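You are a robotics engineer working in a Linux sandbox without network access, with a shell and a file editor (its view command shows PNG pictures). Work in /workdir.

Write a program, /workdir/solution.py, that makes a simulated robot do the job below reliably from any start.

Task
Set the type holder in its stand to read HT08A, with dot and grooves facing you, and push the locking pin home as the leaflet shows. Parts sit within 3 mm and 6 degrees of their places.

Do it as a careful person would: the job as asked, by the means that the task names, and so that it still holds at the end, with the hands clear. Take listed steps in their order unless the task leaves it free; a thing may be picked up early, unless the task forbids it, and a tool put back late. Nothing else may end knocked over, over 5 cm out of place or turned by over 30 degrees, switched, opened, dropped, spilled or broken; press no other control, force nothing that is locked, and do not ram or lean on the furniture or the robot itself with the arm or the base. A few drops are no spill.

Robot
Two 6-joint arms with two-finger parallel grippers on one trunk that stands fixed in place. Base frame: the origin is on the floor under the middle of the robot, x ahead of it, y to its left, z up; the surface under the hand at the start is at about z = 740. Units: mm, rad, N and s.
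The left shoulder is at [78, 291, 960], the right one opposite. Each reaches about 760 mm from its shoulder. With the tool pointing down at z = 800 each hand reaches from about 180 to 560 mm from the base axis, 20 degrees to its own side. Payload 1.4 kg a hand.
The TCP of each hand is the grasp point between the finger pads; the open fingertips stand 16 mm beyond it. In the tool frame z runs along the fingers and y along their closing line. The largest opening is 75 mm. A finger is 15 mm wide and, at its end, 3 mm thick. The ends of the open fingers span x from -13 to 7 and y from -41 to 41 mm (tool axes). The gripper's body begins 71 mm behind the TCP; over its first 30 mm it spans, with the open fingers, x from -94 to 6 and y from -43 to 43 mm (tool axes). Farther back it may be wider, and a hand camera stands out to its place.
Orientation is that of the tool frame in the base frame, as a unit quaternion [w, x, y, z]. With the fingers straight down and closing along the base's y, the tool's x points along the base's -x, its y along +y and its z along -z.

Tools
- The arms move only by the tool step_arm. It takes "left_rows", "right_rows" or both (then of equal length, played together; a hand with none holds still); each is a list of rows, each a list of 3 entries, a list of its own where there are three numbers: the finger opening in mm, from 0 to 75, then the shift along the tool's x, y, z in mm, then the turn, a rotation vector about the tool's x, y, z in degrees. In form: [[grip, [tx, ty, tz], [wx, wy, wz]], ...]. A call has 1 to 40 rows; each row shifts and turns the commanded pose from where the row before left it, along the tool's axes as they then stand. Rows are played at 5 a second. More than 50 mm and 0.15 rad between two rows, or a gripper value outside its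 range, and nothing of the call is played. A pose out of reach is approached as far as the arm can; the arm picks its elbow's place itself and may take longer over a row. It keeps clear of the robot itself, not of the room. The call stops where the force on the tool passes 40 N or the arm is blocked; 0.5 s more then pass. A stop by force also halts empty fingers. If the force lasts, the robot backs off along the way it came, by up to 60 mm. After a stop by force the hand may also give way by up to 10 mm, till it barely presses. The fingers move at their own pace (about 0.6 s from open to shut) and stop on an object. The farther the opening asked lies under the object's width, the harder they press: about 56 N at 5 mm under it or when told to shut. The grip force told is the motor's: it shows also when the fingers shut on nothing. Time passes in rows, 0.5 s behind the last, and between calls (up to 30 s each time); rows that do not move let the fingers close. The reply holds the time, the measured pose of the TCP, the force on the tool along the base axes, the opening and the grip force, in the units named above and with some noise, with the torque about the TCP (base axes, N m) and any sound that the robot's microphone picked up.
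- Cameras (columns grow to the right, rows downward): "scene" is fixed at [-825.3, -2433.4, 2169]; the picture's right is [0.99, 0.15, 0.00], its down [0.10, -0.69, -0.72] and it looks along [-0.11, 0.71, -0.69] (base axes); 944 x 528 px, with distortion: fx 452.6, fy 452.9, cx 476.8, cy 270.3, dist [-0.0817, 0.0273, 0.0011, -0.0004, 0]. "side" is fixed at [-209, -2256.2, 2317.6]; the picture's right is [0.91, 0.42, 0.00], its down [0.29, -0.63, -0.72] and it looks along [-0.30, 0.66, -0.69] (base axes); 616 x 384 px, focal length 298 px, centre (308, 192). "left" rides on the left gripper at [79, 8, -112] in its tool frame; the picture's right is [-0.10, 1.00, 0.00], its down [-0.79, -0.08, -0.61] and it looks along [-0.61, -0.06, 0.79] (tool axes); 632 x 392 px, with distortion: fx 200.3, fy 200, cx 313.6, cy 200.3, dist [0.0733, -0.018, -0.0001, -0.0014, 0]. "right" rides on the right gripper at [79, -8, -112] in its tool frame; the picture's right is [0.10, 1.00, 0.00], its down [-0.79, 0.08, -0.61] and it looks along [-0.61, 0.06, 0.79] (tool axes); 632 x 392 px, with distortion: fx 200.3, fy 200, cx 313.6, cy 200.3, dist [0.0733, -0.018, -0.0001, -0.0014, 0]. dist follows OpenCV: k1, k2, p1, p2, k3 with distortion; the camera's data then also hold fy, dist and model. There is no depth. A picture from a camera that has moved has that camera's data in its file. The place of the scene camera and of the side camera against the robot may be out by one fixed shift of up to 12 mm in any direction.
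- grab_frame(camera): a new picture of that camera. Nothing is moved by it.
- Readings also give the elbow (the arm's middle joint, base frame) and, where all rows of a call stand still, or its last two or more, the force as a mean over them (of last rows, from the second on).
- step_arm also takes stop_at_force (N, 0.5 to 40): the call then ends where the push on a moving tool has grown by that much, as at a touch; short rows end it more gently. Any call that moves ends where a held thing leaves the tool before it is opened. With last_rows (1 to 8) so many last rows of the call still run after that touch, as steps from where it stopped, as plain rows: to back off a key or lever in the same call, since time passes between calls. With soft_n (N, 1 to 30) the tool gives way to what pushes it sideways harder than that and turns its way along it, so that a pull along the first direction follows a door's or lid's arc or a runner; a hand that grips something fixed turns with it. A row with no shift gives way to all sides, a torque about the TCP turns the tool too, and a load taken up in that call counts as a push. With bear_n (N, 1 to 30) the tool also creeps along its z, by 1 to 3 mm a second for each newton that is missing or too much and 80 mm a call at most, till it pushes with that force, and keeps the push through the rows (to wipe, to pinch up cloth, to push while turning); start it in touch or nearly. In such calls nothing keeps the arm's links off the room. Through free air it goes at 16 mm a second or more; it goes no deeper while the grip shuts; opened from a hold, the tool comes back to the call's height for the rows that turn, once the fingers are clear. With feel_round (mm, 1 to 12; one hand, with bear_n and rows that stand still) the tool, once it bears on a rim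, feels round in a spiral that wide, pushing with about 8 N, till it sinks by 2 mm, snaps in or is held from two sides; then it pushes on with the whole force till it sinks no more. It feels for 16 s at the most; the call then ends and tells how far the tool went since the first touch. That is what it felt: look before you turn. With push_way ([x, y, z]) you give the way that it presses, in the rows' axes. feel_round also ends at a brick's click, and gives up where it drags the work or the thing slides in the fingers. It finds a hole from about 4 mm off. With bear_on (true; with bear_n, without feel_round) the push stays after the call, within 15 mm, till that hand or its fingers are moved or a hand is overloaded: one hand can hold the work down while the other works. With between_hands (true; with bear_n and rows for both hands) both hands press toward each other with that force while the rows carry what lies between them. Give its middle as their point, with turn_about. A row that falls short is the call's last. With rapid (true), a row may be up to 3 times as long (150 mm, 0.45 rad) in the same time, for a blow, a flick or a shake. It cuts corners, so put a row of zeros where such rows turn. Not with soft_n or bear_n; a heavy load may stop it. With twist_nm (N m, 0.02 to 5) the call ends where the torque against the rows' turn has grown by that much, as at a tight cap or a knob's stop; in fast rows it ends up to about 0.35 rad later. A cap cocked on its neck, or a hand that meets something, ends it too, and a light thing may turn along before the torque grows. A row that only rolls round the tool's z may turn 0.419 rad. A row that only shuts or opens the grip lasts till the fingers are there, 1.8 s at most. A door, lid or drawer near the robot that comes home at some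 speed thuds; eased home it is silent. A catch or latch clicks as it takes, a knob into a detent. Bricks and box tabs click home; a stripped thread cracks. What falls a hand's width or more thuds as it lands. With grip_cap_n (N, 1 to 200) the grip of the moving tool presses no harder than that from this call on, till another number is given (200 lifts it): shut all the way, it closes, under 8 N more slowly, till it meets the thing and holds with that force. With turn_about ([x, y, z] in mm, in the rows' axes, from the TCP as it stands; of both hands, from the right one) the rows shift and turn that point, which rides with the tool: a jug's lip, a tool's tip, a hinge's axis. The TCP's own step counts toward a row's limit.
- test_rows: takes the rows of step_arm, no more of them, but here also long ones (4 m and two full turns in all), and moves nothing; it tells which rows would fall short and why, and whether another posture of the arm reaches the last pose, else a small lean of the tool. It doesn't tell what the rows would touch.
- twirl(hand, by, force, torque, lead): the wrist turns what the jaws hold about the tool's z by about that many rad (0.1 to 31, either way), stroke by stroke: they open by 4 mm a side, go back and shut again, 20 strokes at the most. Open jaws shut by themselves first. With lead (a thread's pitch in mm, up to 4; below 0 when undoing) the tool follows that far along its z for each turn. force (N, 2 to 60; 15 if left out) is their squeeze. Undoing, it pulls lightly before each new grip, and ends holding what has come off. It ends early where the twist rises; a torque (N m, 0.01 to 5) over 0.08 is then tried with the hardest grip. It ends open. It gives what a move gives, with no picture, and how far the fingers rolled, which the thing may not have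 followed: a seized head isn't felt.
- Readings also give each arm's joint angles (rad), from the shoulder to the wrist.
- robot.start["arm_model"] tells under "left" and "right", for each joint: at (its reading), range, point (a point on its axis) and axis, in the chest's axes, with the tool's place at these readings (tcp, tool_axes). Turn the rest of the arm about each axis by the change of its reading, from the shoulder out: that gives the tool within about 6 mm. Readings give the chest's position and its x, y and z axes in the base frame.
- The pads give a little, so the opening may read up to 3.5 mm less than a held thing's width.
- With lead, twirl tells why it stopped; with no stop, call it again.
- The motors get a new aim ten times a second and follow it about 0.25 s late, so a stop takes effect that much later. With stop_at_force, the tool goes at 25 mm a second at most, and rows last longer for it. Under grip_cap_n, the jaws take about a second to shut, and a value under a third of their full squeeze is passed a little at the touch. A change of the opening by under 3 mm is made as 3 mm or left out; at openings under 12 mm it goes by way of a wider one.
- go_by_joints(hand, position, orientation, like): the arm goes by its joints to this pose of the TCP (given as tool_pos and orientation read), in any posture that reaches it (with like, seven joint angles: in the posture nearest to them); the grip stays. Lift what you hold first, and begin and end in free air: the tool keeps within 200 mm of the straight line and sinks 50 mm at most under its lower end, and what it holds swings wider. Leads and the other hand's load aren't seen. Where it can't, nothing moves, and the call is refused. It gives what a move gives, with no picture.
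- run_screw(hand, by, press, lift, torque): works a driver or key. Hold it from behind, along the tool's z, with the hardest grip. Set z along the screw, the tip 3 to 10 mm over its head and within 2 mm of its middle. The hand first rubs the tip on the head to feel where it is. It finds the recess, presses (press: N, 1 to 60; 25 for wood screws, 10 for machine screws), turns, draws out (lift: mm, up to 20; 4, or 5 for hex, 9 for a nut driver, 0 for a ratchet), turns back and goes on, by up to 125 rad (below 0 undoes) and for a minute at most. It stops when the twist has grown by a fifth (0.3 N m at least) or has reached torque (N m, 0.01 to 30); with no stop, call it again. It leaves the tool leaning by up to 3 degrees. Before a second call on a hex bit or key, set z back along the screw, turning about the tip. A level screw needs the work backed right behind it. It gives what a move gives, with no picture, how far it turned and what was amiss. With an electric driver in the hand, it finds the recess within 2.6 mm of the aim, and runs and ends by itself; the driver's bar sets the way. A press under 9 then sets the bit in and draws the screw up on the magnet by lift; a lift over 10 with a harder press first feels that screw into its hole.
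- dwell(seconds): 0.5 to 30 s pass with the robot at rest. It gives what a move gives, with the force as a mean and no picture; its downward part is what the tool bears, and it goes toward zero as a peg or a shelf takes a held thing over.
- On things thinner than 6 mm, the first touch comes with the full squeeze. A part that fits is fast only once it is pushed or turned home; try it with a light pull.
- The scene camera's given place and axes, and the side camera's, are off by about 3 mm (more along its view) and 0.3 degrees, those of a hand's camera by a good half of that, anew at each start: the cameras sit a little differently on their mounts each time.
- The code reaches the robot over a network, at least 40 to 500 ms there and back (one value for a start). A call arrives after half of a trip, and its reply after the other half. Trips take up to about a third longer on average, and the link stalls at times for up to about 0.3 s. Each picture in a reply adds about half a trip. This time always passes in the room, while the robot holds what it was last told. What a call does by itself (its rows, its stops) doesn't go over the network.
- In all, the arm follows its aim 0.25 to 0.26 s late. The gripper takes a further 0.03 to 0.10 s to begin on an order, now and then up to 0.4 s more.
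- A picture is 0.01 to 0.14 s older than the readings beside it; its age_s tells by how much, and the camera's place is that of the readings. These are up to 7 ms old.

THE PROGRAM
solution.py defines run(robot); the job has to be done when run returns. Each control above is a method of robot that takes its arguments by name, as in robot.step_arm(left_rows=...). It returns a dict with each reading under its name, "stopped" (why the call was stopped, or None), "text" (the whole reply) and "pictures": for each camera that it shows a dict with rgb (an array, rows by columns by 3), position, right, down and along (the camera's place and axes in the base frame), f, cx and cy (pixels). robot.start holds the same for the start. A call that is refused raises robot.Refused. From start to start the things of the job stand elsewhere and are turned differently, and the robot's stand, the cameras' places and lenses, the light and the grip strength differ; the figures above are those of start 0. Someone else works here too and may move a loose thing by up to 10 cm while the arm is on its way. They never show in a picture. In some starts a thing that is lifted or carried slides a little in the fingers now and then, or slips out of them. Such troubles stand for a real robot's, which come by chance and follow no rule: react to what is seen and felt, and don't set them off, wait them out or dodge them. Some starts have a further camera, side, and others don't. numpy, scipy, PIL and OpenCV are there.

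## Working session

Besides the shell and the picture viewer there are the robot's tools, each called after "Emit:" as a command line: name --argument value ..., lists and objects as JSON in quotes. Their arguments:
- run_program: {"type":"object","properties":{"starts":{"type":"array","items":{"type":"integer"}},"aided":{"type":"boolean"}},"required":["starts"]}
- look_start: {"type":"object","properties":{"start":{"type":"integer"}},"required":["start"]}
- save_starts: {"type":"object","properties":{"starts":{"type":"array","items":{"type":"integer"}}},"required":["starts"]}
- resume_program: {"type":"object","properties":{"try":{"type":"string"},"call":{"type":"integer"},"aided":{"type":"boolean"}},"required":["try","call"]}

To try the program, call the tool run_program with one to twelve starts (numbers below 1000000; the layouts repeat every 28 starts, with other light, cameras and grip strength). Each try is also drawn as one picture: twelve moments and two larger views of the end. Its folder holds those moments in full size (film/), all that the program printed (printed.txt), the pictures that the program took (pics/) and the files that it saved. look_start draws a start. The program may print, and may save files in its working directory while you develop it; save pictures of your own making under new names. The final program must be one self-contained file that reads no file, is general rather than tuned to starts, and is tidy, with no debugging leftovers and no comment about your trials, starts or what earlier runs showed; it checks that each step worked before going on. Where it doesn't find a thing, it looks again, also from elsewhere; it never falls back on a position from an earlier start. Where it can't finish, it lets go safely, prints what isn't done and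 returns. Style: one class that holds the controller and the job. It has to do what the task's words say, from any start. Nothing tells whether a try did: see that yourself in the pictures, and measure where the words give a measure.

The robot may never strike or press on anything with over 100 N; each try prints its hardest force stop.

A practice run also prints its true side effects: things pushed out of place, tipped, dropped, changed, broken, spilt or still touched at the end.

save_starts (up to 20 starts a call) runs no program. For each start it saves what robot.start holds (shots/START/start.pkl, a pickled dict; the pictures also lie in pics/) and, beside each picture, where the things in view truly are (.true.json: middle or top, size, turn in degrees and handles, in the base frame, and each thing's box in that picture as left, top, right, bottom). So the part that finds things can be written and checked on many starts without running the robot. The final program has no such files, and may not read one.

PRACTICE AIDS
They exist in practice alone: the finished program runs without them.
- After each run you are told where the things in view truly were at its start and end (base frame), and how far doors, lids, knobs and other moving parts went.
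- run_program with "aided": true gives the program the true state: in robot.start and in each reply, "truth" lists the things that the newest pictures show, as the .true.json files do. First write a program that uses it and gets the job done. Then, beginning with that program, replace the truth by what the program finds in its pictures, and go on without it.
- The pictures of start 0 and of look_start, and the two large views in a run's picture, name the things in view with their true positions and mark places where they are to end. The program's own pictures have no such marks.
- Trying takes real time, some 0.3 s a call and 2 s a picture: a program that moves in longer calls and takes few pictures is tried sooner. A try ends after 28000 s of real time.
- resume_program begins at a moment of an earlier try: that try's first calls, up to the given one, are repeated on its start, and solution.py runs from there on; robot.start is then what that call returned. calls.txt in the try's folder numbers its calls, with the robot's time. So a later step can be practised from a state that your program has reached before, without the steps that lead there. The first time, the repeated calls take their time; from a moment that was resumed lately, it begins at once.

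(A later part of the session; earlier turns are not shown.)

View /workdir/pics/ends.png

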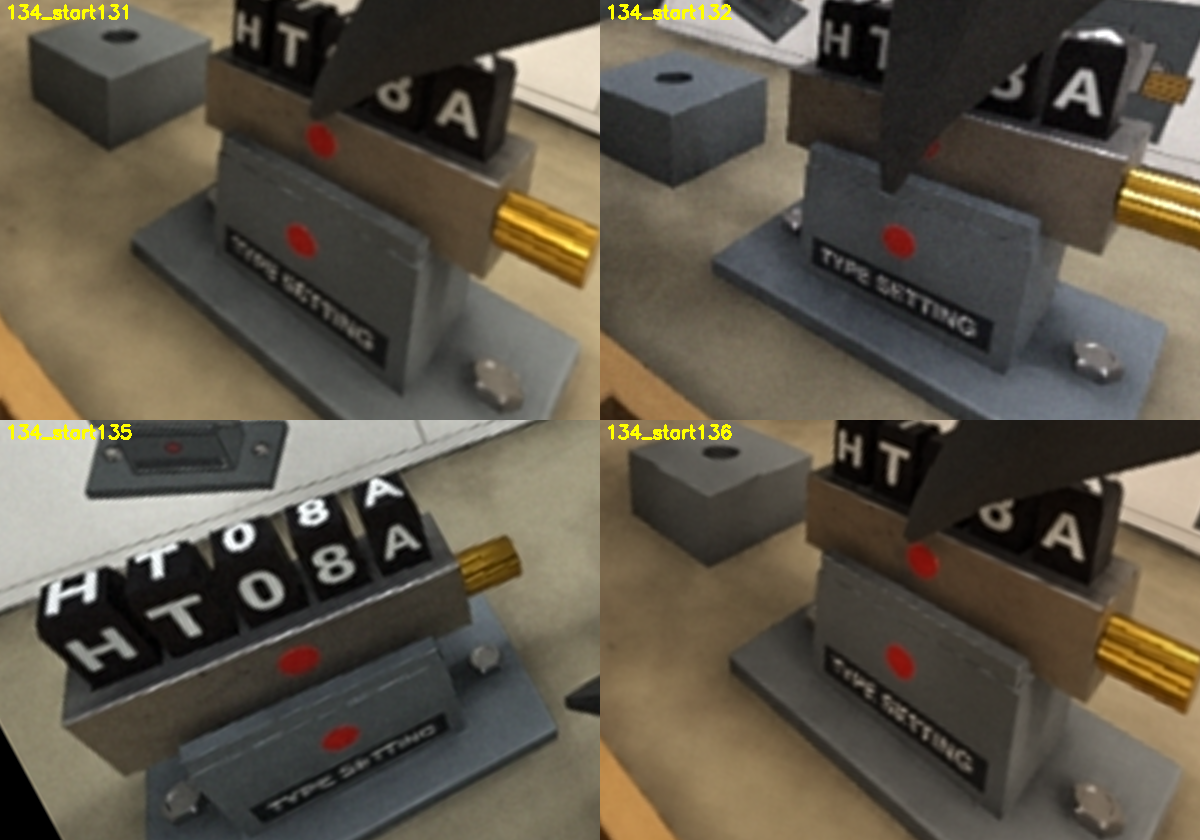

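Emit:
run_program --starts '[137,138,140,141]'

```text
start 137: the program ran to its end; ended at 777 s after 415 calls; force stops 0; side effects: none; picture: runs/135_start137/film.png
truly, at the start (base frame, mm): type holder middle [547.0, 189.0, 769.0], turned 179.0 degrees; figure eight type middle [359.0, 352.0, 761.0], turned -166.0 degrees; letter a type middle [311.0, 264.0, 761.0], turned 17.0 degrees; letter h type middle [359.0, 306.0, 761.0], turned -90.0 degrees; figure zero type middle [295.0, 95.0, 761.0], turned -153.0 degrees; letter t type middle [486.0, 82.0, 769.0], turned 25.0 degrees; locking pin middle [544.0, -36.0, 745.0], turned -154.0 degrees; letter v type middle [367.0, 219.0, 767.0], turned -90.0 degrees; pin rest middle [400.0, -45.0, 752.0], turned -90.0 degrees; letter m type middle [413.0, 173.0, 767.0], turned -90.0 degrees; letter x type middle [367.0, 127.0, 767.0], turned -90.0 degrees; type block middle [390.0, 150.0, 748.0], turned -90.0 degrees; medium collet middle [365.0, -215.0, 760.0], turned -90.0 degrees; chuck body middle [455.0, -218.0, 779.0], turned -90.0 degrees; small collet middle [365.0, -280.0, 760.0], turned -90.0 degrees; holder block middle [550.0, 252.0, 759.0], turned -90.0 degrees
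truly, at the end (base frame, mm): type holder middle [520.0, 101.0, 784.0], turned -90.0 degrees; figure eight type middle [519.0, 83.0, 818.0], turned -91.0 degrees; letter a type middle [519.0, 67.0, 818.0], turned -91.0 degrees; letter h type middle [520.0, 135.0, 818.0], turned -90.0 degrees; figure zero type middle [520.0, 101.0, 818.0], turned -91.0 degrees; letter t type middle [520.0, 117.0, 818.0], turned -90.0 degrees; locking pin middle [512.0, 90.0, 805.0], turned -91.0 degrees; large collet middle [365.0, -345.0, 760.0], turned -90.0 degrees; knurled nut middle [370.0, -425.0, 752.0], turned -90.0 degrees; small collet middle [365.0, -280.0, 760.0], turned -90.0 degrees; letter v type middle [367.0, 219.0, 767.0], turned -90.0 degrees; medium collet middle [365.0, -215.0, 760.0], turned -90.0 degrees; chuck body middle [455.0, -218.0, 779.0], turned -90.0 degrees; letter m type middle [413.0, 173.0, 767.0], turned -90.0 degrees; letter x type middle [367.0, 127.0, 767.0], turned -90.0 degrees; type block middle [390.0, 150.0, 748.0], turned -90.0 degrees
The holder reads HT08A and is locked.

start 138: the program ran to its end; ended at 752 s after 416 calls; force stops 0; side effects: none; picture: runs/135_start138/film.png
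truly, at the start (base frame, mm): type holder middle [400.0, 299.0, 773.0], turned -164.0 degrees; figure eight type middle [275.0, -57.0, 761.0], turned -56.0 degrees; letter a type middle [262.0, 70.0, 761.0], turned -83.0 degrees; letter h type middle [406.0, 217.0, 761.0], turned -168.0 degrees; figure zero type middle [346.0, -44.0, 761.0], turned 99.0 degrees; letter t type middle [318.0, -164.0, 761.0], turned -82.0 degrees; locking pin middle [429.0, -91.0, 745.0], turned -39.0 degrees; letter v type middle [317.0, 169.0, 767.0], turned -90.0 degrees; letter m type middle [363.0, 123.0, 767.0], turned -90.0 degrees; letter x type middle [317.0, 77.0, 767.0], turned -90.0 degrees; type block middle [340.0, 100.0, 748.0], turned -90.0 degrees; holder block middle [500.0, 200.0, 759.0], turned -90.0 degrees; pin rest middle [388.0, -161.0, 752.0], turned -120.0 degrees; medium collet middle [315.0, -265.0, 760.0], turned -90.0 degrees; chuck body middle [405.0, -268.0, 779.0], turned -90.0 degrees; small collet middle [315.0, -330.0, 760.0], turned -90.0 degrees
truly, at the end (base frame, mm): type holder middle [470.0, 50.0, 784.0], turned -90.0 degrees; figure eight type middle [470.0, 33.0, 818.0], turned -90.0 degrees; letter a type middle [470.0, 17.0, 818.0], turned -90.0 degrees; letter h type middle [470.0, 84.0, 818.0], turned -90.0 degrees; figure zero type middle [469.0, 51.0, 818.0], turned -90.0 degrees; letter t type middle [470.0, 67.0, 818.0], turned -90.0 degrees; locking pin middle [462.0, 39.0, 805.0], turned -90.0 degrees; large collet middle [315.0, -395.0, 760.0], turned -90.0 degrees; small collet middle [315.0, -330.0, 760.0], turned -90.0 degrees; chuck body middle [405.0, -268.0, 779.0], turned -90.0 degrees; medium collet middle [315.0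, -265.0, 760.0], turned -90.0 degrees; knurled nut middle [320.0, -475.0, 752.0], turned -90.0 degrees; chuck body middle [475.0, -268.0, 779.0], turned -90.0 degrees; chuck block middle [475.0, -268.0, 755.0], turned -90.0 degrees; letter m type middle [363.0, 123.0, 767.0], turned -90.0 degrees; chuck body middle [545.0, -268.0, 779.0], turned -90.0 degrees
the right arm stopped short: stopped in row 7 (right hand): the held thing left the tool; the commanded pose is now the measured one
the pin is not in the grip
The holder reads HT08A and is locked.

start 140: the program ran to its end; ended at 1188 s after 590 calls; force stops 0; side effects: none; picture: runs/135_start140/film.png
truly, at the start (base frame, mm): type holder middle [586.0, -46.0, 773.0], turned 29.0 degrees; figure eight type middle [448.0, -76.0, 761.0], turned -37.0 degrees; letter a type middle [449.0, 29.0, 761.0], turned -125.0 degrees; letter h type middle [608.0, 45.0, 761.0], turned -44.0 degrees; figure zero type middle [478.0, 304.0, 761.0], turned -77.0 degrees; letter t type middle [473.0, 182.0, 761.0], turned 168.0 degrees; locking pin middle [393.0, -143.0, 745.0], turned -24.0 degrees; letter v type middle [367.0, 169.0, 767.0], turned -90.0 degrees; letter x type middle [367.0, 77.0, 767.0], turned -90.0 degrees; letter m type middle [413.0, 123.0, 767.0], turned -90.0 degrees; type block middle [390.0, 100.0, 748.0], turned -90.0 degrees; pin rest middle [369.0, -63.0, 752.0], turned -59.0 degrees; medium collet middle [365.0, -265.0, 760.0], turned -90.0 degrees; chuck body middle [455.0, -268.0, 779.0], turned -90.0 degrees; holder block middle [550.0, 200.0, 759.0], turned -90.0 degrees; small collet middle [365.0, -330.0, 760.0], turned -90.0 degrees
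truly, at the end (base frame, mm): type holder middle [520.0, 51.0, 784.0], turned -90.0 degrees; figure eight type middle [519.0, 34.0, 818.0], turned -90.0 degrees; letter a type middle [520.0, 16.0, 818.0], turned -90.0 degrees; letter h type middle [520.0, 85.0, 818.0], turned -90.0 degrees; figure zero type middle [520.0, 51.0, 818.0], turned -90.0 degrees; letter t type middle [520.0, 68.0, 818.0], turned -90.0 degrees; locking pin middle [513.0, 39.0, 805.0], turned -90.0 degrees; large collet middle [365.0, -395.0, 760.0], turned -90.0 degrees; small collet middle [365.0, -330.0, 760.0], turned -90.0 degrees; medium collet middle [365.0, -265.0, 760.0], turned -90.0 degrees; knurled nut middle [370.0, -475.0, 752.0], turned -90.0 degrees; chuck body middle [455.0, -268.0, 779.0], turned -90.0 degrees; letter v type middle [367.0, 169.0, 767.0], turned -90.0 degrees; chuck body middle [525.0, -268.0, 779.0], turned -90.0 degrees; chuck block middle [525.0, -268.0, 755.0], turned -90.0 degrees; letter m type middle [413.0, 123.0, 767.0], turned -90.0 degrees
the left arm stopped short: stopped in row 5 (left hand): the held thing left the tool; the commanded pose is now the measured one
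the type T is not in the grip
The holder reads HT08A and is locked.

start 141: the program ran to its end; ended at 839 s after 389 calls; force stops 0; side effects: none; picture: runs/135_start141/film.png
truly, at the start (base frame, mm): type holder middle [499.0, -6.0, 781.0], turned -123.0 degrees; figure eight type middle [428.0, -54.0, 761.0], turned -32.0 degrees; letter a type middle [475.0, 285.0, 761.0], turned -26.0 degrees; letter h type middle [523.0, 308.0, 761.0], turned 107.0 degrees; figure zero type middle [302.0, -23.0, 761.0], turned 29.0 degrees; letter t type middle [363.0, -197.0, 761.0], turned -42.0 degrees; locking pin middle [446.0, -173.0, 745.0], turned 122.0 degrees; letter v type middle [317.0, 169.0, 767.0], turned -90.0 degrees; letter m type middle [363.0, 123.0, 767.0], turned -90.0 degrees; letter x type middle [317.0, 77.0, 767.0], turned -90.0 degrees; type block middle [340.0, 100.0, 748.0], turned -90.0 degrees; large collet middle [315.0, -395.0, 760.0], turned -90.0 degrees; knurled nut middle [320.0, -475.0, 752.0], turned -90.0 degrees; holder block middle [500.0, 200.0, 759.0], turned -90.0 degrees; small collet middle [315.0, -330.0, 760.0], turned -90.0 degrees; medium collet middle [315.0, -265.0, 760.0], turned -90.0 degrees
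truly, at the end (base frame, mm): type holder middle [470.0, 50.0, 784.0], turned -90.0 degrees; figure eight type middle [470.0, 34.0, 818.0], turned -90.0 degrees; letter a type middle [470.0, 16.0, 818.0], turned -90.0 degrees; letter h type middle [470.0, 84.0, 818.0], turned -90.0 degrees; figure zero type middle [470.0, 51.0, 818.0], turned -92.0 degrees; letter t type middle [470.0, 68.0, 818.0], turned -90.0 degrees; locking pin middle [463.0, 39.0, 805.0], turned -90.0 degrees; large collet middle [315.0, -395.0, 760.0], turned -90.0 degrees; small collet middle [315.0, -330.0, 760.0], turned -90.0 degrees; medium collet middle [315.0, -265.0, 760.0], turned -90.0 degrees; chuck body middle [405.0, -268.0, 779.0], turned -90.0 degrees; knurled nut middle [320.0, -475.0, 752.0], turned -90.0 degrees; letter v type middle [317.0, 169.0, 767.0], turned -90.0 degrees; chuck body middle [475.0, -268.0, 779.0], turned -90.0 degrees; chuck block middle [475.0, -268.0, 755.0], turned -90.0 degrees; letter m type middle [363.0, 123.0, 767.0], turned -90.0 degrees
the type T didn't go in
The holder reads HT08A and is locked.
```

```bash
cd /workdir && python3 dev/endpics.py runs/135_start*
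```

```text
(no output)
```

View /workdir/pics/ends.png

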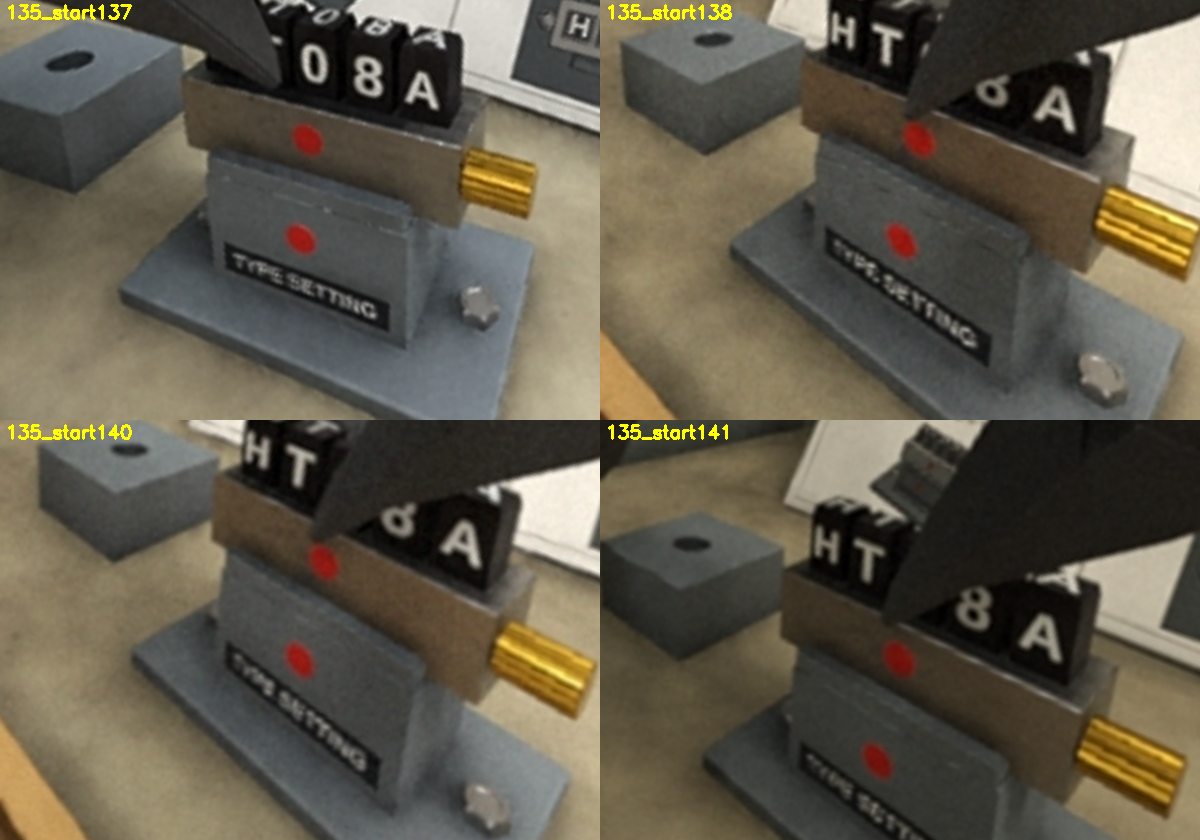

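Emit:
run_program --starts '[142,145,174,148]'

```text
start 142: the program ran to its end; ended at 800 s after 416 calls; force stops 0; side effects: none; picture: runs/136_start142/film.png
truly, at the start (base frame, mm): type holder middle [479.0, 191.0, 773.0], turned 12.0 degrees; figure eight type middle [427.0, 323.0, 761.0], turned 86.0 degrees; letter a type middle [579.0, 93.0, 761.0], turned -157.0 degrees; letter h type middle [412.0, -34.0, 761.0], turned -109.0 degrees; figure zero type middle [345.0, 25.0, 761.0], turned -19.0 degrees; letter t type middle [476.0, 355.0, 761.0], turned -162.0 degrees; locking pin middle [542.0, -120.0, 745.0], turned 169.0 degrees; letter x type middle [317.0, 127.0, 767.0], turned -90.0 degrees; letter v type middle [317.0, 219.0, 767.0], turned -90.0 degrees; letter m type middle [363.0, 173.0, 767.0], turned -90.0 degrees; type block middle [340.0, 150.0, 748.0], turned -90.0 degrees; medium collet middle [315.0, -215.0, 760.0], turned -90.0 degrees; chuck body middle [405.0, -218.0, 779.0], turned -90.0 degrees; pin rest middle [462.0, -90.0, 752.0], turned -88.0 degrees; chuck body middle [475.0, -218.0, 779.0], turned -90.0 degrees; small collet middle [315.0, -280.0, 760.0], turned -90.0 degrees
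truly, at the end (base frame, mm): type holder middle [470.0, 101.0, 784.0], turned -89.0 degrees; figure eight type middle [470.0, 84.0, 818.0], turned -89.0 degrees; letter a type middle [470.0, 67.0, 818.0], turned -89.0 degrees; letter h type middle [470.0, 135.0, 818.0], turned -90.0 degrees; figure zero type middle [470.0, 101.0, 818.0], turned -90.0 degrees; letter t type middle [470.0, 118.0, 818.0], turned -91.0 degrees; locking pin middle [463.0, 89.0, 805.0], turned -89.0 degrees; large collet middle [315.0, -345.0, 760.0], turned -90.0 degrees; knurled nut middle [320.0, -425.0, 752.0], turned -90.0 degrees; small collet middle [315.0, -280.0, 760.0], turned -90.0 degrees; letter v type middle [317.0, 219.0, 767.0], turned -90.0 degrees; medium collet middle [315.0, -215.0, 760.0], turned -90.0 degrees; chuck body middle [405.0, -218.0, 779.0], turned -90.0 degrees; letter m type middle [363.0, 173.0, 767.0], turned -90.0 degrees; letter x type middle [317.0, 127.0, 767.0], turned -90.0 degrees; type block middle [340.0, 150.0, 748.0], turned -90.0 degrees
The holder reads HT08A and is locked.

start 145: the program ran to its end; ended at 1485 s after 684 calls; force stops 0; side effects: none; picture: runs/136_start145/film.png
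truly, at the start (base frame, mm): type holder middle [496.0, 148.0, 781.0], turned 147.0 degrees; figure eight type middle [266.0, -8.0, 761.0], turned 128.0 degrees; letter a type middle [433.0, 235.0, 761.0], turned 125.0 degrees; letter h type middle [502.0, -73.0, 761.0], turned -180.0 degrees; figure zero type middle [332.0, -164.0, 761.0], turned 109.0 degrees; letter t type middle [464.0, -3.0, 761.0], turned 90.0 degrees; locking pin middle [416.0, -113.0, 745.0], turned 46.0 degrees; letter v type middle [317.0, 219.0, 767.0], turned -90.0 degrees; letter m type middle [363.0, 173.0, 767.0], turned -90.0 degrees; letter x type middle [317.0, 127.0, 767.0], turned -90.0 degrees; knurled nut middle [320.0, -425.0, 752.0], turned -90.0 degrees; large collet middle [315.0, -345.0, 760.0], turned -90.0 degrees; type block middle [340.0, 150.0, 748.0], turned -90.0 degrees; small collet middle [315.0, -280.0, 760.0], turned -90.0 degrees; holder block middle [500.0, 250.0, 759.0], turned -90.0 degrees; medium collet middle [315.0, -215.0, 760.0], turned -90.0 degrees
truly, at the end (base frame, mm): type holder middle [470.0, 101.0, 784.0], turned -90.0 degrees; figure eight type middle [469.0, 84.0, 818.0], turned -90.0 degrees; letter a type middle [470.0, 67.0, 818.0], turned -90.0 degrees; letter h type middle [470.0, 135.0, 818.0], turned -90.0 degrees; figure zero type middle [470.0, 100.0, 818.0], turned -90.0 degrees; letter t type middle [470.0, 118.0, 818.0], turned -90.0 degrees; locking pin middle [462.0, 90.0, 805.0], turned -90.0 degrees; large collet middle [315.0, -345.0, 760.0], turned -90.0 degrees; knurled nut middle [320.0, -425.0, 752.0], turned -90.0 degrees; small collet middle [315.0, -280.0, 760.0], turned -90.0 degrees; letter v type middle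 [317.0, 219.0, 767.0], turned -90.0 degrees; chuck body middle [405.0, -218.0, 779.0], turned -90.0 degrees; medium collet middle [315.0, -215.0, 760.0], turned -90.0 degrees; letter m type middle [363.0, 173.0, 767.0], turned -90.0 degrees; chuck body middle [475.0, -218.0, 779.0], turned -90.0 degrees; type block middle [340.0, 150.0, 748.0], turned -90.0 degrees
the right arm stopped short: stopped in row 11 (right hand): the held thing left the tool; the commanded pose is now the measured one
the type 0 is not in the grip
the type 0 is not in the grip
the left arm stopped short: stopped in row 5 (left hand): the held thing left the tool; the commanded pose is now the measured one
the type 0 is not in the grip
the pin is not where it was
The holder reads HT08A and is locked.

start 174: the program ran to its end; ended at 1622 s after 675 calls; force stops 0; side effects: none; picture: runs/136_start174/film.png
truly, at the start (base frame, mm): type holder middle [499.0, 287.0, 773.0], turned -123.0 degrees; figure eight type middle [327.0, -25.0, 761.0], turned -159.0 degrees; letter a type middle [433.0, 144.0, 747.0], turned -177.0 degrees; letter h type middle [201.0, -5.0, 761.0], turned 40.0 degrees; figure zero type middle [380.0, -48.0, 761.0], turned 103.0 degrees; letter t type middle [520.0, -16.0, 761.0], turned 25.0 degrees; locking pin middle [369.0, 150.0, 745.0], turned 78.0 degrees; large collet middle [265.0, -395.0, 760.0], turned -90.0 degrees; small collet middle [265.0, -330.0, 760.0], turned -90.0 degrees; knurled nut middle [270.0, -475.0, 752.0], turned -90.0 degrees; chuck body middle [355.0, -268.0, 779.0], turned -90.0 degrees; letter v type middle [267.0, 169.0, 767.0], turned -90.0 degrees; medium collet middle [265.0, -265.0, 760.0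], turned -90.0 degrees; letter m type middle [313.0, 123.0, 767.0], turned -90.0 degrees; chuck body middle [425.0, -268.0, 779.0], turned -90.0 degrees; letter x type middle [267.0, 77.0, 767.0], turned -90.0 degrees
truly, at the end (base frame, mm): type holder middle [420.0, 51.0, 784.0], turned -91.0 degrees; figure eight type middle [420.0, 34.0, 818.0], turned -91.0 degrees; letter a type middle [419.0, 17.0, 818.0], turned -92.0 degrees; letter h type middle [421.0, 85.0, 818.0], turned -91.0 degrees; figure zero type middle [420.0, 51.0, 818.0], turned -91.0 degrees; letter t type middle [420.0, 67.0, 818.0], turned -91.0 degrees; locking pin middle [413.0, 39.0, 805.0], turned -91.0 degrees; large collet middle [265.0, -395.0, 760.0], turned -90.0 degrees; small collet middle [265.0, -330.0, 760.0], turned -90.0 degrees; chuck body middle [355.0, -268.0, 779.0], turned -90.0 degrees; medium collet middle [265.0, -265.0, 760.0], turned -90.0 degrees; knurled nut middle [270.0, -475.0, 752.0], turned -90.0 degrees; chuck body middle [425.0, -268.0, 779.0], turned -90.0 degrees; letter v type middle [267.0, 169.0, 767.0], turned -90.0 degrees; chuck block middle [425.0, -268.0, 755.0], turned -90.0 degrees; chuck body middle [495.0, -268.0, 779.0], turned -90.0 degrees
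the left arm stopped short: stopped in row 8 (left hand): the held thing left the tool; the commanded pose is now the measured one
the holder is not in the grip
the left arm stopped short: out of reach
the left arm stopped short: out of reach
the left arm stopped short: stopped in row 9 (left hand): the held thing left the tool; the commanded pose is now the measured one
the type 0 is not in the grip
the left arm stopped short: stopped in row 6 (left hand): the held thing left the tool; the commanded pose is now the measured one
the type A is not in the grip
the left arm stopped short: stopped in row 6 (left hand): the held thing left the tool; the commanded pose is now the measured one
the type A is not in the grip
the right arm stopped short: stopped in row 11 (right hand): the held thing left the tool; the commanded pose is now the measured one
the pin is not in the grip
The holder reads HT08A and is locked.

start 148: the program ran to its end; ended at 1061 s after 548 calls; force stops 0; side effects: none; picture: runs/136_start148/film.png
truly, at the start (base frame, mm): type holder middle [492.0, 332.0, 773.0], turned 169.0 degrees; figure eight type middle [583.0, 167.0, 747.0], turned -179.0 degrees; letter a type middle [485.0, -152.0, 761.0], turned -39.0 degrees; letter h type middle [466.0, -38.0, 761.0], turned -68.0 degrees; figure zero type middle [605.0, 185.0, 761.0], turned -119.0 degrees; letter t type middle [511.0, 162.0, 769.0], turned -125.0 degrees; locking pin middle [395.0, 71.0, 759.0], turned 80.0 degrees; letter x type middle [368.0, 135.0, 767.0], turned -99.0 degrees; letter v type middle [383.0, 226.0, 767.0], turned -99.0 degrees; pin rest middle [400.0, -45.0, 752.0], turned -90.0 degrees; letter m type middle [421.0, 173.0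, 767.0], turned -99.0 degrees; type block middle [395.0, 154.0, 748.0], turned -99.0 degrees; medium collet middle [365.0, -215.0, 760.0], turned -90.0 degrees; chuck body middle [455.0, -218.0, 779.0], turned -90.0 degrees; small collet middle [365.0, -280.0, 760.0], turned -90.0 degrees; holder block middle [550.0, 250.0, 759.0], turned -90.0 degrees
truly, at the end (base frame, mm): type holder middle [520.0, 101.0, 784.0], turned -91.0 degrees; figure eight type middle [520.0, 84.0, 818.0], turned -91.0 degrees; letter a type middle [520.0, 66.0, 818.0], turned -91.0 degrees; letter h type middle [520.0, 135.0, 818.0], turned -91.0 degrees; figure zero type middle [520.0, 101.0, 818.0], turned -91.0 degrees; letter t type middle [520.0, 118.0, 818.0], turned -91.0 degrees; locking pin middle [512.0, 89.0, 805.0], turned -91.0 degrees; large collet middle [365.0, -345.0, 760.0], turned -90.0 degrees; knurled nut middle [370.0, -425.0, 752.0], turned -90.0 degrees; small collet middle [365.0, -280.0, 760.0], turned -90.0 degrees; letter v type middle [384.0, 225.0, 767.0], turned -98.0 degrees; medium collet middle [365.0, -215.0, 760.0], turned -90.0 degrees; chuck body middle [455.0, -218.0, 779.0], turned -90.0 degrees; letter m type middle [424.0, 173.0, 767.0], turned -98.0 degrees; letter x type middle [372.0, 134.0, 767.0], turned -98.0 degrees; type block middle [398.0, 153.0, 748.0], turned -98.0 degrees
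The holder reads HT08A and is locked.
```

```bash
cd /workdir && cmp solution.py dev/final_v4.py && echo same; grep -nE "open\(|pickle|np\.load|np\.save|imread|imwrite|truth|TODO|debug|start [0-9]|trial|earlier run" solution.py; grep -nE "^(import|from|class) " solution.py; grep -n "print(" solution.py; sed -n 1,30p solution.py; tail -60 solution.py
```

```text
same
2:from contextlib import contextmanager, suppress
3:from functools import lru_cache
4:from itertools import combinations, product
6:import cv2
7:import numpy as np
8:from scipy import ndimage, sparse
9:from scipy.linalg import hadamard
10:from scipy.spatial import ConvexHull, cKDTree
11:from scipy.spatial.transform import Rotation
19:class Record:
1484:class Trouble(Exception):
1492:class TypeSetter:
2401:            print(trouble)
2568:                print(trouble)
2579:            print(mishap)
2597:        print("Not in place: " + ", ".join(missing) if missing else f"The holder reads {WORD} and is locked.")
"""Sets the type holder in its stand to read HT08A and locks it with the pin."""
from contextlib import contextmanager, suppress
from functools import lru_cache
from itertools import combinations, product

import cv2
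import numpy as np
from scipy import ndimage, sparse
from scipy.linalg import hadamard
from scipy.spatial import ConvexHull, cKDTree
from scipy.spatial.transform import Rotation

TABLE = 740.0
SHOULDER_Z = 960.0
HANDS = ("left", "right")
EX, EY, EZ = np.eye(3)


class Record:
    """Named values that belong together."""

    def __init__(self, **values):
        vars(self).update(values)


# ---------------------------------------------------------------- frames

def unit(v):
    v = np.asarray(v, float)
    return v / (np.linalg.norm(v, axis=-1, keepdims=True) + 1e-12)
        if thing is None:
            return self.find(name)
        if not thing.sure and not self.inspect(thing):
            if self.parts.get(name) is not thing:
                return None
            only = "rest"
        else:
            boxes, gap = (HOLDER.hiding, 38) if name == "holder" else (thing.shape.boxes, 8)
            if self.make_room(thing, boxes, seat_pose(seats[0], -seats[0].depth), gap):
                return None
            only = "seat" if name == "pin" and in_bore(inv(seats[0].hole) @ thing.pose @ seats[0].foot, 0, 10) else None
        if not self.carry(thing, seats, only) and not self.make_room(thing, thing.shape.boxes, thing.pose, 90):
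            self.lose(thing)
            raise Trouble(f"no way to grip the {title(name)}")

    def recover(self):
        """Brings both hands up clear, open unless they still hold a part that isn't caught fast."""
        for hand, arm in self.arms.items():
            if arm.held and arm.stops > 1:
                thing, arm.held = arm.held, None
                self.lose(thing)
            try:
                if arm.held:
                    self.check_hold(hand)
                    self.rise(hand)
            except Trouble as trouble:
                print(trouble)
            if not arm.held and arm.grip < 75:
                self.set_grip(hand, max(arm.grip, 24, self.opening(hand) + 9))
                self.rise(hand)
                self.set_grip(hand, 75)

    def attempt(self, action, *arguments):
        """Does an action; after a mishap it tells of it and gets the hands clear."""
        try:
            return action(*arguments)
        except Exception as mishap:
            print(mishap)
            if action != self.recover:
                self.attempt(self.recover)

    def work(self):
        self.attempt(self.take_stock)
        for name in ORDER if self.room else ():
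            for _ in range(60):
                if not self.done(name) and (name in self.parts or self.surveys.count(name) < 6):
                    self.attempt(self.advance, name)
            if not self.done(name):
                break
        for hand, arm in self.arms.items():
            for _ in range(2):
                if arm.held:
                    self.attempt(self.put_aside, arm.held)
            self.attempt(self.park, hand)
        missing = [title(name) for name in ORDER if not self.done(name)]
        print("Not in place: " + ", ".join(missing) if missing else f"The holder reads {WORD} and is locked.")


def run(robot):
    TypeSetter(robot).work()
```

```bash
cd /workdir && python3 dev/endpics.py runs/136_start*
```

```text
(no output)
```

View /workdir/pics/ends.png

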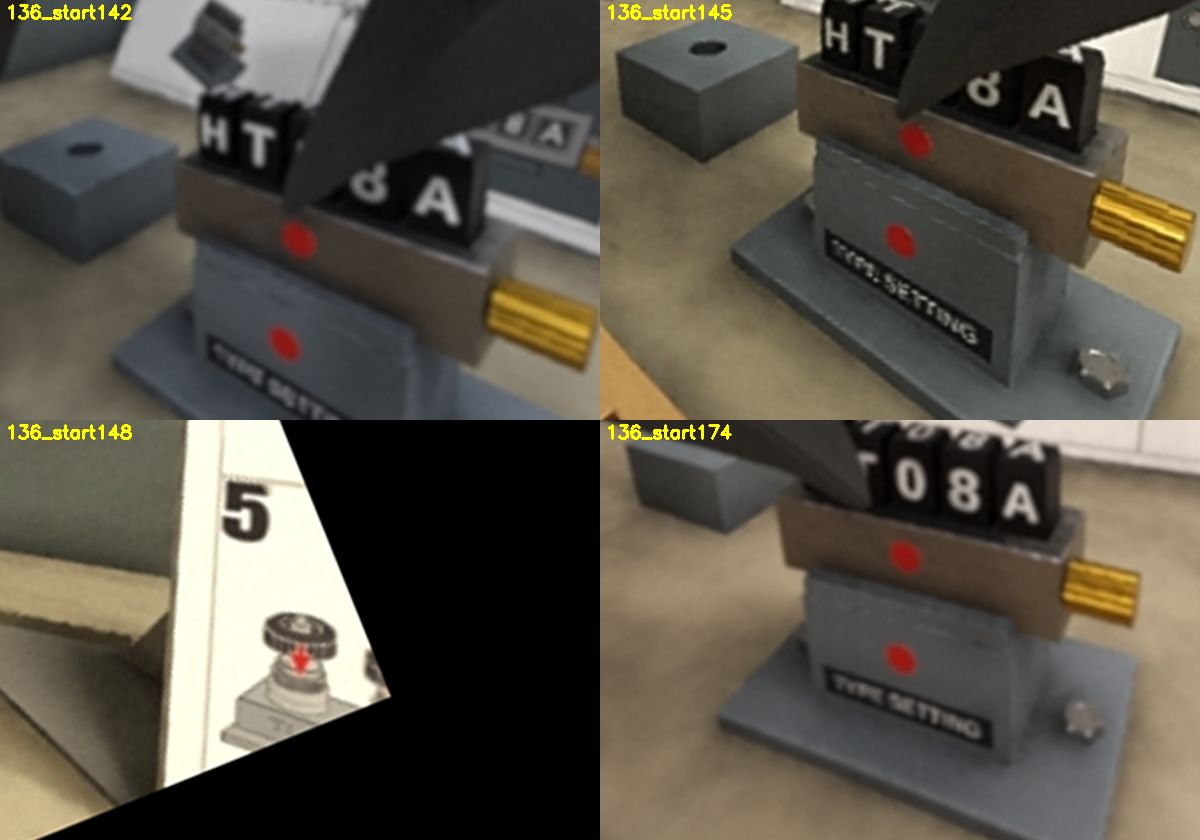

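```bash
cd /workdir && cat dev/endpics.py | head -40; ls runs/136_start148/pics/*.png | tail -4; python3 - <<'E'
import glob, cv2, numpy as np
fs = sorted(glob.glob('runs/136_start148/pics/*.png'), key=lambda f:int(f.split('/')[-1].split('_')[0]))[-4:]
ims=[cv2.imread(f) for f in fs]
cv2.imwrite('pics/last148.png', np.vstack([np.hstack(ims[:2]), np.hstack(ims[2:])]))
E
```

```text
"""Montage of the last close-up of the holder in each given run directory."""
import sys, glob, json, re, numpy as np, cv2
out = []
for d in sys.argv[1:]:
    files = sorted(glob.glob(d + '/pics/*_[lr]*t.png'), key=lambda f: int(re.findall(r'(\d+)_[a-z]+\.png', f)[0]))
    f = files[-1]
    im = cv2.imread(f); j = json.load(open(f[:-4] + '.json'))
    # find the red dot nearest the stand: crop round the brightest red blob
    b, g, r = [im[..., k].astype(float) for k in range(3)]
    red = cv2.GaussianBlur(r - 0.5 * (g + b) - np.abs(g - b), (0, 0), 2)
    y, x = np.unravel_index(red.argmax(), red.shape)
    pad = cv2.copyMakeBorder(im, 100, 100, 100, 100, cv2.BORDER_CONSTANT)
    crop = pad[y + 100 - 80:y + 100 + 80, x + 100 - 100:x + 100 + 100]
    down = np.array(j['down']); right = np.array(j['right'])
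    ang = np.degrees(np.arctan2(-right[2], -down[2]))
    M = cv2.getRotationMatrix2D((x + 100., y + 100.), -ang, 3.0); M[:, 2] += np.array([300, 240]) - [x + 100, y + 100]
    crop = cv2.warpAffine(pad, M, (600, 420), flags=cv2.INTER_CUBIC)
    cv2.putText(crop, d.split('/')[-1], (5, 18), 0, 0.6, (0, 255, 255), 2)
    out.append(crop)
while len(out) % 2: out.append(0 * out[0])
cv2.imwrite('pics/ends.png', np.vstack([np.hstack(out[i:i + 2]) for i in range(0, len(out), 2)]))
runs/136_start148/pics/574_left.png
runs/136_start148/pics/577_left.png
runs/136_start148/pics/595_right.png
runs/136_start148/pics/600_right.png
```

View /workdir/pics/last148.png

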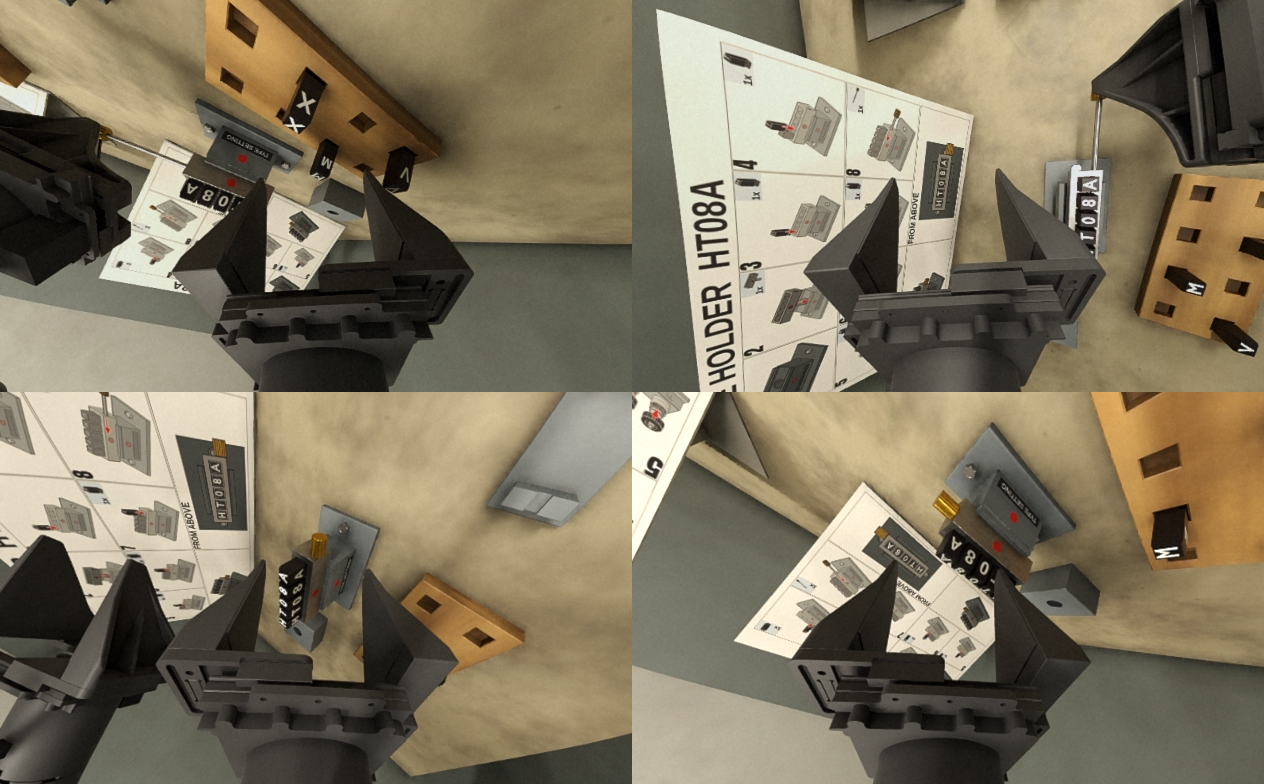

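Emit:
run_program --starts '[149,150,151,152]'

```text
start 149: the program ran to its end; ended at 1113 s after 557 calls; force stops 0; side effects: none; picture: runs/137_start149/film.png
truly, at the start (base frame, mm): type holder middle [585.0, 56.0, 773.0], turned 51.0 degrees; figure eight type middle [327.0, -11.0, 761.0], turned -52.0 degrees; letter a type middle [470.0, 218.0, 761.0], turned -74.0 degrees; letter h type middle [415.0, -121.0, 761.0], turned -100.0 degrees; figure zero type middle [437.0, 321.0, 761.0], turned -59.0 degrees; letter t type middle [631.0, 192.0, 761.0], turned 34.0 degrees; locking pin middle [366.0, 203.0, 757.0], turned -165.0 degrees; letter x type middle [323.0, 92.0, 767.0], turned -73.0 degrees; letter v type middle [296.0, 180.0, 767.0], turned -73.0 degrees; type block middle [338.0, 121.0, 748.0], turned -73.0 degrees; letter m type middle [353.0, 150.0, 767.0], turned -73.0 degrees; pin rest middle [400.0, -45.0, 752.0], turned -90.0 degrees; medium collet middle [365.0, -215.0, 760.0], turned -90.0 degrees; holder block middle [550.0, 250.0, 759.0], turned -90.0 degrees; chuck body middle [455.0, -218.0, 779.0], turned -90.0 degrees; small collet middle [365.0, -280.0, 760.0], turned -90.0 degrees
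truly, at the end (base frame, mm): type holder middle [520.0, 101.0, 784.0], turned -90.0 degrees; figure eight type middle [519.0, 83.0, 818.0], turned -90.0 degrees; letter a type middle [520.0, 67.0, 818.0], turned -90.0 degrees; letter h type middle [520.0, 135.0, 818.0], turned -90.0 degrees; figure zero type middle [520.0, 100.0, 818.0], turned -90.0 degrees; letter t type middle [520.0, 118.0, 818.0], turned -90.0 degrees; locking pin middle [513.0, 89.0, 805.0], turned -90.0 degrees; large collet middle [365.0, -345.0, 760.0], turned -90.0 degrees; knurled nut middle [370.0, -425.0, 752.0], turned -90.0 degrees; small collet middle [365.0, -280.0, 760.0], turned -90.0 degrees; letter v type middle [296.0, 180.0, 767.0], turned -73.0 degrees; medium collet middle [365.0, -215.0, 760.0], turned -90.0 degrees; letter m type middle [353.0, 150.0, 767.0], turned -73.0 degrees; chuck body middle [455.0, -218.0, 779.0], turned -90.0 degrees; type block middle [338.0, 121.0, 748.0], turned -73.0 degrees; letter x type middle [323.0, 92.0, 767.0], turned -73.0 degrees
the left arm stopped short: stopped in row 11 (left hand): the held thing left the tool; the commanded pose is now the measured one
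the holder is not in the grip
the left arm stopped short: stopped in row 6 (left hand): the held thing left the tool; the commanded pose is now the measured one
the type T is not in the grip
The holder reads HT08A and is locked.

start 150: the program ran to its end; ended at 931 s after 442 calls; force stops 0; side effects: none; picture: runs/137_start150/film.png
truly, at the start (base frame, mm): type holder middle [490.0, 65.0, 773.0], turned -157.0 degrees; figure eight type middle [198.0, -28.0, 761.0], turned -60.0 degrees; letter a type middle [515.0, 204.0, 761.0], turned 20.0 degrees; letter h type middle [349.0, -209.0, 761.0], turned 57.0 degrees; figure zero type middle [417.0, -139.0, 761.0], turned -155.0 degrees; letter t type middle [231.0, -48.0, 761.0], turned 0.0 degrees; locking pin middle [358.0, 90.0, 759.0], turned -178.0 degrees; letter x type middle [293.0, 129.0, 767.0], turned -88.0 degrees; letter m type middle [337.0, 177.0, 767.0], turned -88.0 degrees; letter v type middle [289.0, 221.0, 767.0], turned -88.0 degrees; large collet middle [265.0, -395.0, 760.0], turned -90.0 degrees; type block middle [315.0, 153.0, 748.0], turned -88.0 degrees; knurled nut middle [270.0, -475.0, 752.0], turned -90.0 degrees; small collet middle [265.0, -330.0, 760.0], turned -90.0 degrees; chuck body middle [355.0, -268.0, 779.0], turned -90.0 degrees; holder block middle [450.0, 200.0, 759.0], turned -90.0 degrees
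truly, at the end (base frame, mm): type holder middle [420.0, 51.0, 784.0], turned -90.0 degrees; figure eight type middle [419.0, 34.0, 818.0], turned -90.0 degrees; letter a type middle [419.0, 17.0, 818.0], turned -90.0 degrees; letter h type middle [420.0, 85.0, 818.0], turned -90.0 degrees; figure zero type middle [419.0, 51.0, 818.0], turned -90.0 degrees; letter t type middle [420.0, 68.0, 818.0], turned -90.0 degrees; locking pin middle [412.0, 40.0, 805.0], turned -90.0 degrees; large collet middle [265.0, -395.0, 760.0], turned -90.0 degrees; small collet middle [265.0, -330.0, 760.0], turned -90.0 degrees; chuck body middle [355.0, -268.0, 779.0], turned -90.0 degrees; medium collet middle [265.0, -265.0, 760.0], turned -90.0 degrees; knurled nut middle [270.0, -475.0, 752.0], turned -90.0 degrees; chuck body middle [425.0, -268.0, 779.0], turned -90.0 degrees; letter m type middle [337.0, 177.0, 767.0], turned -88.0 degrees; chuck block middle [425.0, -268.0, 755.0], turned -90.0 degrees; type block middle [315.0, 153.0, 748.0], turned -88.0 degrees
The holder reads HT08A and is locked.

start 151: the program ran to its end; ended at 854 s after 427 calls; force stops 0; side effects: none; picture: runs/137_start151/film.png
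truly, at the start (base frame, mm): type holder middle [246.0, 131.0, 773.0], turned -101.0 degrees; figure eight type middle [392.0, 35.0, 761.0], turned 123.0 degrees; letter a type middle [576.0, 87.0, 761.0], turned 143.0 degrees; letter h type middle [309.0, 288.0, 761.0], turned 126.0 degrees; figure zero type middle [441.0, 230.0, 761.0], turned -141.0 degrees; letter t type middle [549.0, 4.0, 761.0], turned -138.0 degrees; locking pin middle [281.0, -115.0, 745.0], turned -4.0 degrees; letter x type middle [317.0, 127.0, 767.0], turned -90.0 degrees; letter v type middle [317.0, 219.0, 767.0], turned -90.0 degrees; letter m type middle [363.0, 173.0, 767.0], turned -90.0 degrees; type block middle [340.0, 150.0, 748.0], turned -90.0 degrees; pin rest middle [350.0, -45.0, 752.0], turned -90.0 degrees; medium collet middle [315.0, -215.0, 760.0], turned -90.0 degrees; chuck body middle [405.0, -218.0, 779.0], turned -90.0 degrees; small collet middle [315.0, -280.0, 760.0], turned -90.0 degrees; holder block middle [500.0, 250.0, 759.0], turned -90.0 degrees
truly, at the end (base frame, mm): type holder middle [470.0, 100.0, 784.0], turned -90.0 degrees; figure eight type middle [470.0, 84.0, 818.0], turned -90.0 degrees; letter a type middle [470.0, 67.0, 818.0], turned -90.0 degrees; letter h type middle [471.0, 134.0, 818.0], turned -89.0 degrees; figure zero type middle [470.0, 100.0, 818.0], turned -90.0 degrees; letter t type middle [470.0, 118.0, 818.0], turned -90.0 degrees; locking pin middle [463.0, 89.0, 805.0], turned -90.0 degrees; large collet middle [315.0, -345.0, 760.0], turned -90.0 degrees; knurled nut middle [320.0, -425.0, 752.0], turned -90.0 degrees; small collet middle [315.0, -280.0, 760.0], turned -90.0 degrees; letter v type middle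 [317.0, 219.0, 767.0], turned -90.0 degrees; medium collet middle [315.0, -215.0, 760.0], turned -90.0 degrees; chuck body middle [405.0, -218.0, 779.0], turned -90.0 degrees; letter m type middle [363.0, 173.0, 767.0], turned -90.0 degrees; chuck body middle [475.0, -218.0, 779.0], turned -90.0 degrees; letter x type middle [317.0, 127.0, 767.0], turned -90.0 degrees
The holder reads HT08A and is locked.

start 152: the program ran to its end; ended at 1189 s after 568 calls; force stops 0; side effects: none; picture: runs/137_start152/film.png
truly, at the start (base frame, mm): type holder middle [476.0, 131.0, 773.0], turned 76.0 degrees; figure eight type middle [573.0, -98.0, 761.0], turned 38.0 degrees; letter a type middle [306.0, 62.0, 761.0], turned -70.0 degrees; letter h type middle [346.0, -47.0, 761.0], turned -171.0 degrees; figure zero type middle [413.0, -14.0, 761.0], turned 162.0 degrees; letter t type middle [494.0, -57.0, 761.0], turned -123.0 degrees; locking pin middle [354.0, -210.0, 745.0], turned -145.0 degrees; pin rest middle [381.0, -133.0, 752.0], turned -80.0 degrees; medium collet middle [365.0, -265.0, 760.0], turned -90.0 degrees; chuck body middle [455.0, -268.0, 779.0], turned -90.0 degrees; letter x type middle [367.0, 77.0, 767.0], turned -90.0 degrees; letter v type middle [367.0, 169.0, 767.0], turned -90.0 degrees; small collet middle [365.0, -330.0, 760.0], turned -90.0 degrees; letter m type middle [413.0, 123.0, 767.0], turned -90.0 degrees; type block middle [390.0, 100.0, 748.0], turned -90.0 degrees; chuck body middle [525.0, -268.0, 779.0], turned -90.0 degrees
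truly, at the end (base frame, mm): type holder middle [520.0, 51.0, 784.0], turned -90.0 degrees; figure eight type middle [520.0, 33.0, 818.0], turned -90.0 degrees; letter a type middle [520.0, 17.0, 818.0], turned -90.0 degrees; letter h type middle [520.0, 85.0, 818.0], turned -90.0 degrees; figure zero type middle [520.0, 50.0, 818.0], turned -89.0 degrees; letter t type middle [520.0, 67.0, 818.0], turned -90.0 degrees; locking pin middle [513.0, 39.0, 805.0], turned -91.0 degrees; large collet middle [365.0, -395.0, 760.0], turned -90.0 degrees; small collet middle [365.0, -330.0, 760.0], turned -90.0 degrees; medium collet middle [365.0, -265.0, 760.0], turned -90.0 degrees; knurled nut middle [370.0, -475.0, 752.0], turned -90.0 degrees; chuck body middle [455.0, -268.0, 779.0], turned -90.0 degrees; letter v type middle [367.0, 169.0, 767.0], turned -90.0 degrees; chuck body middle [525.0, -268.0, 779.0], turned -90.0 degrees; chuck block middle [525.0, -268.0, 755.0], turned -90.0 degrees; letter m type middle [413.0, 123.0, 767.0], turned -90.0 degrees
the left arm stopped short: stopped in row 8 (left hand): the held thing left the tool; the commanded pose is now the measured one
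the holder is not in the grip
the type 8 is not where it was
The holder reads HT08A and is locked.
```

```bash
cd /workdir && python3 dev/endpics.py runs/137_start*
```

```text
(no output)
```

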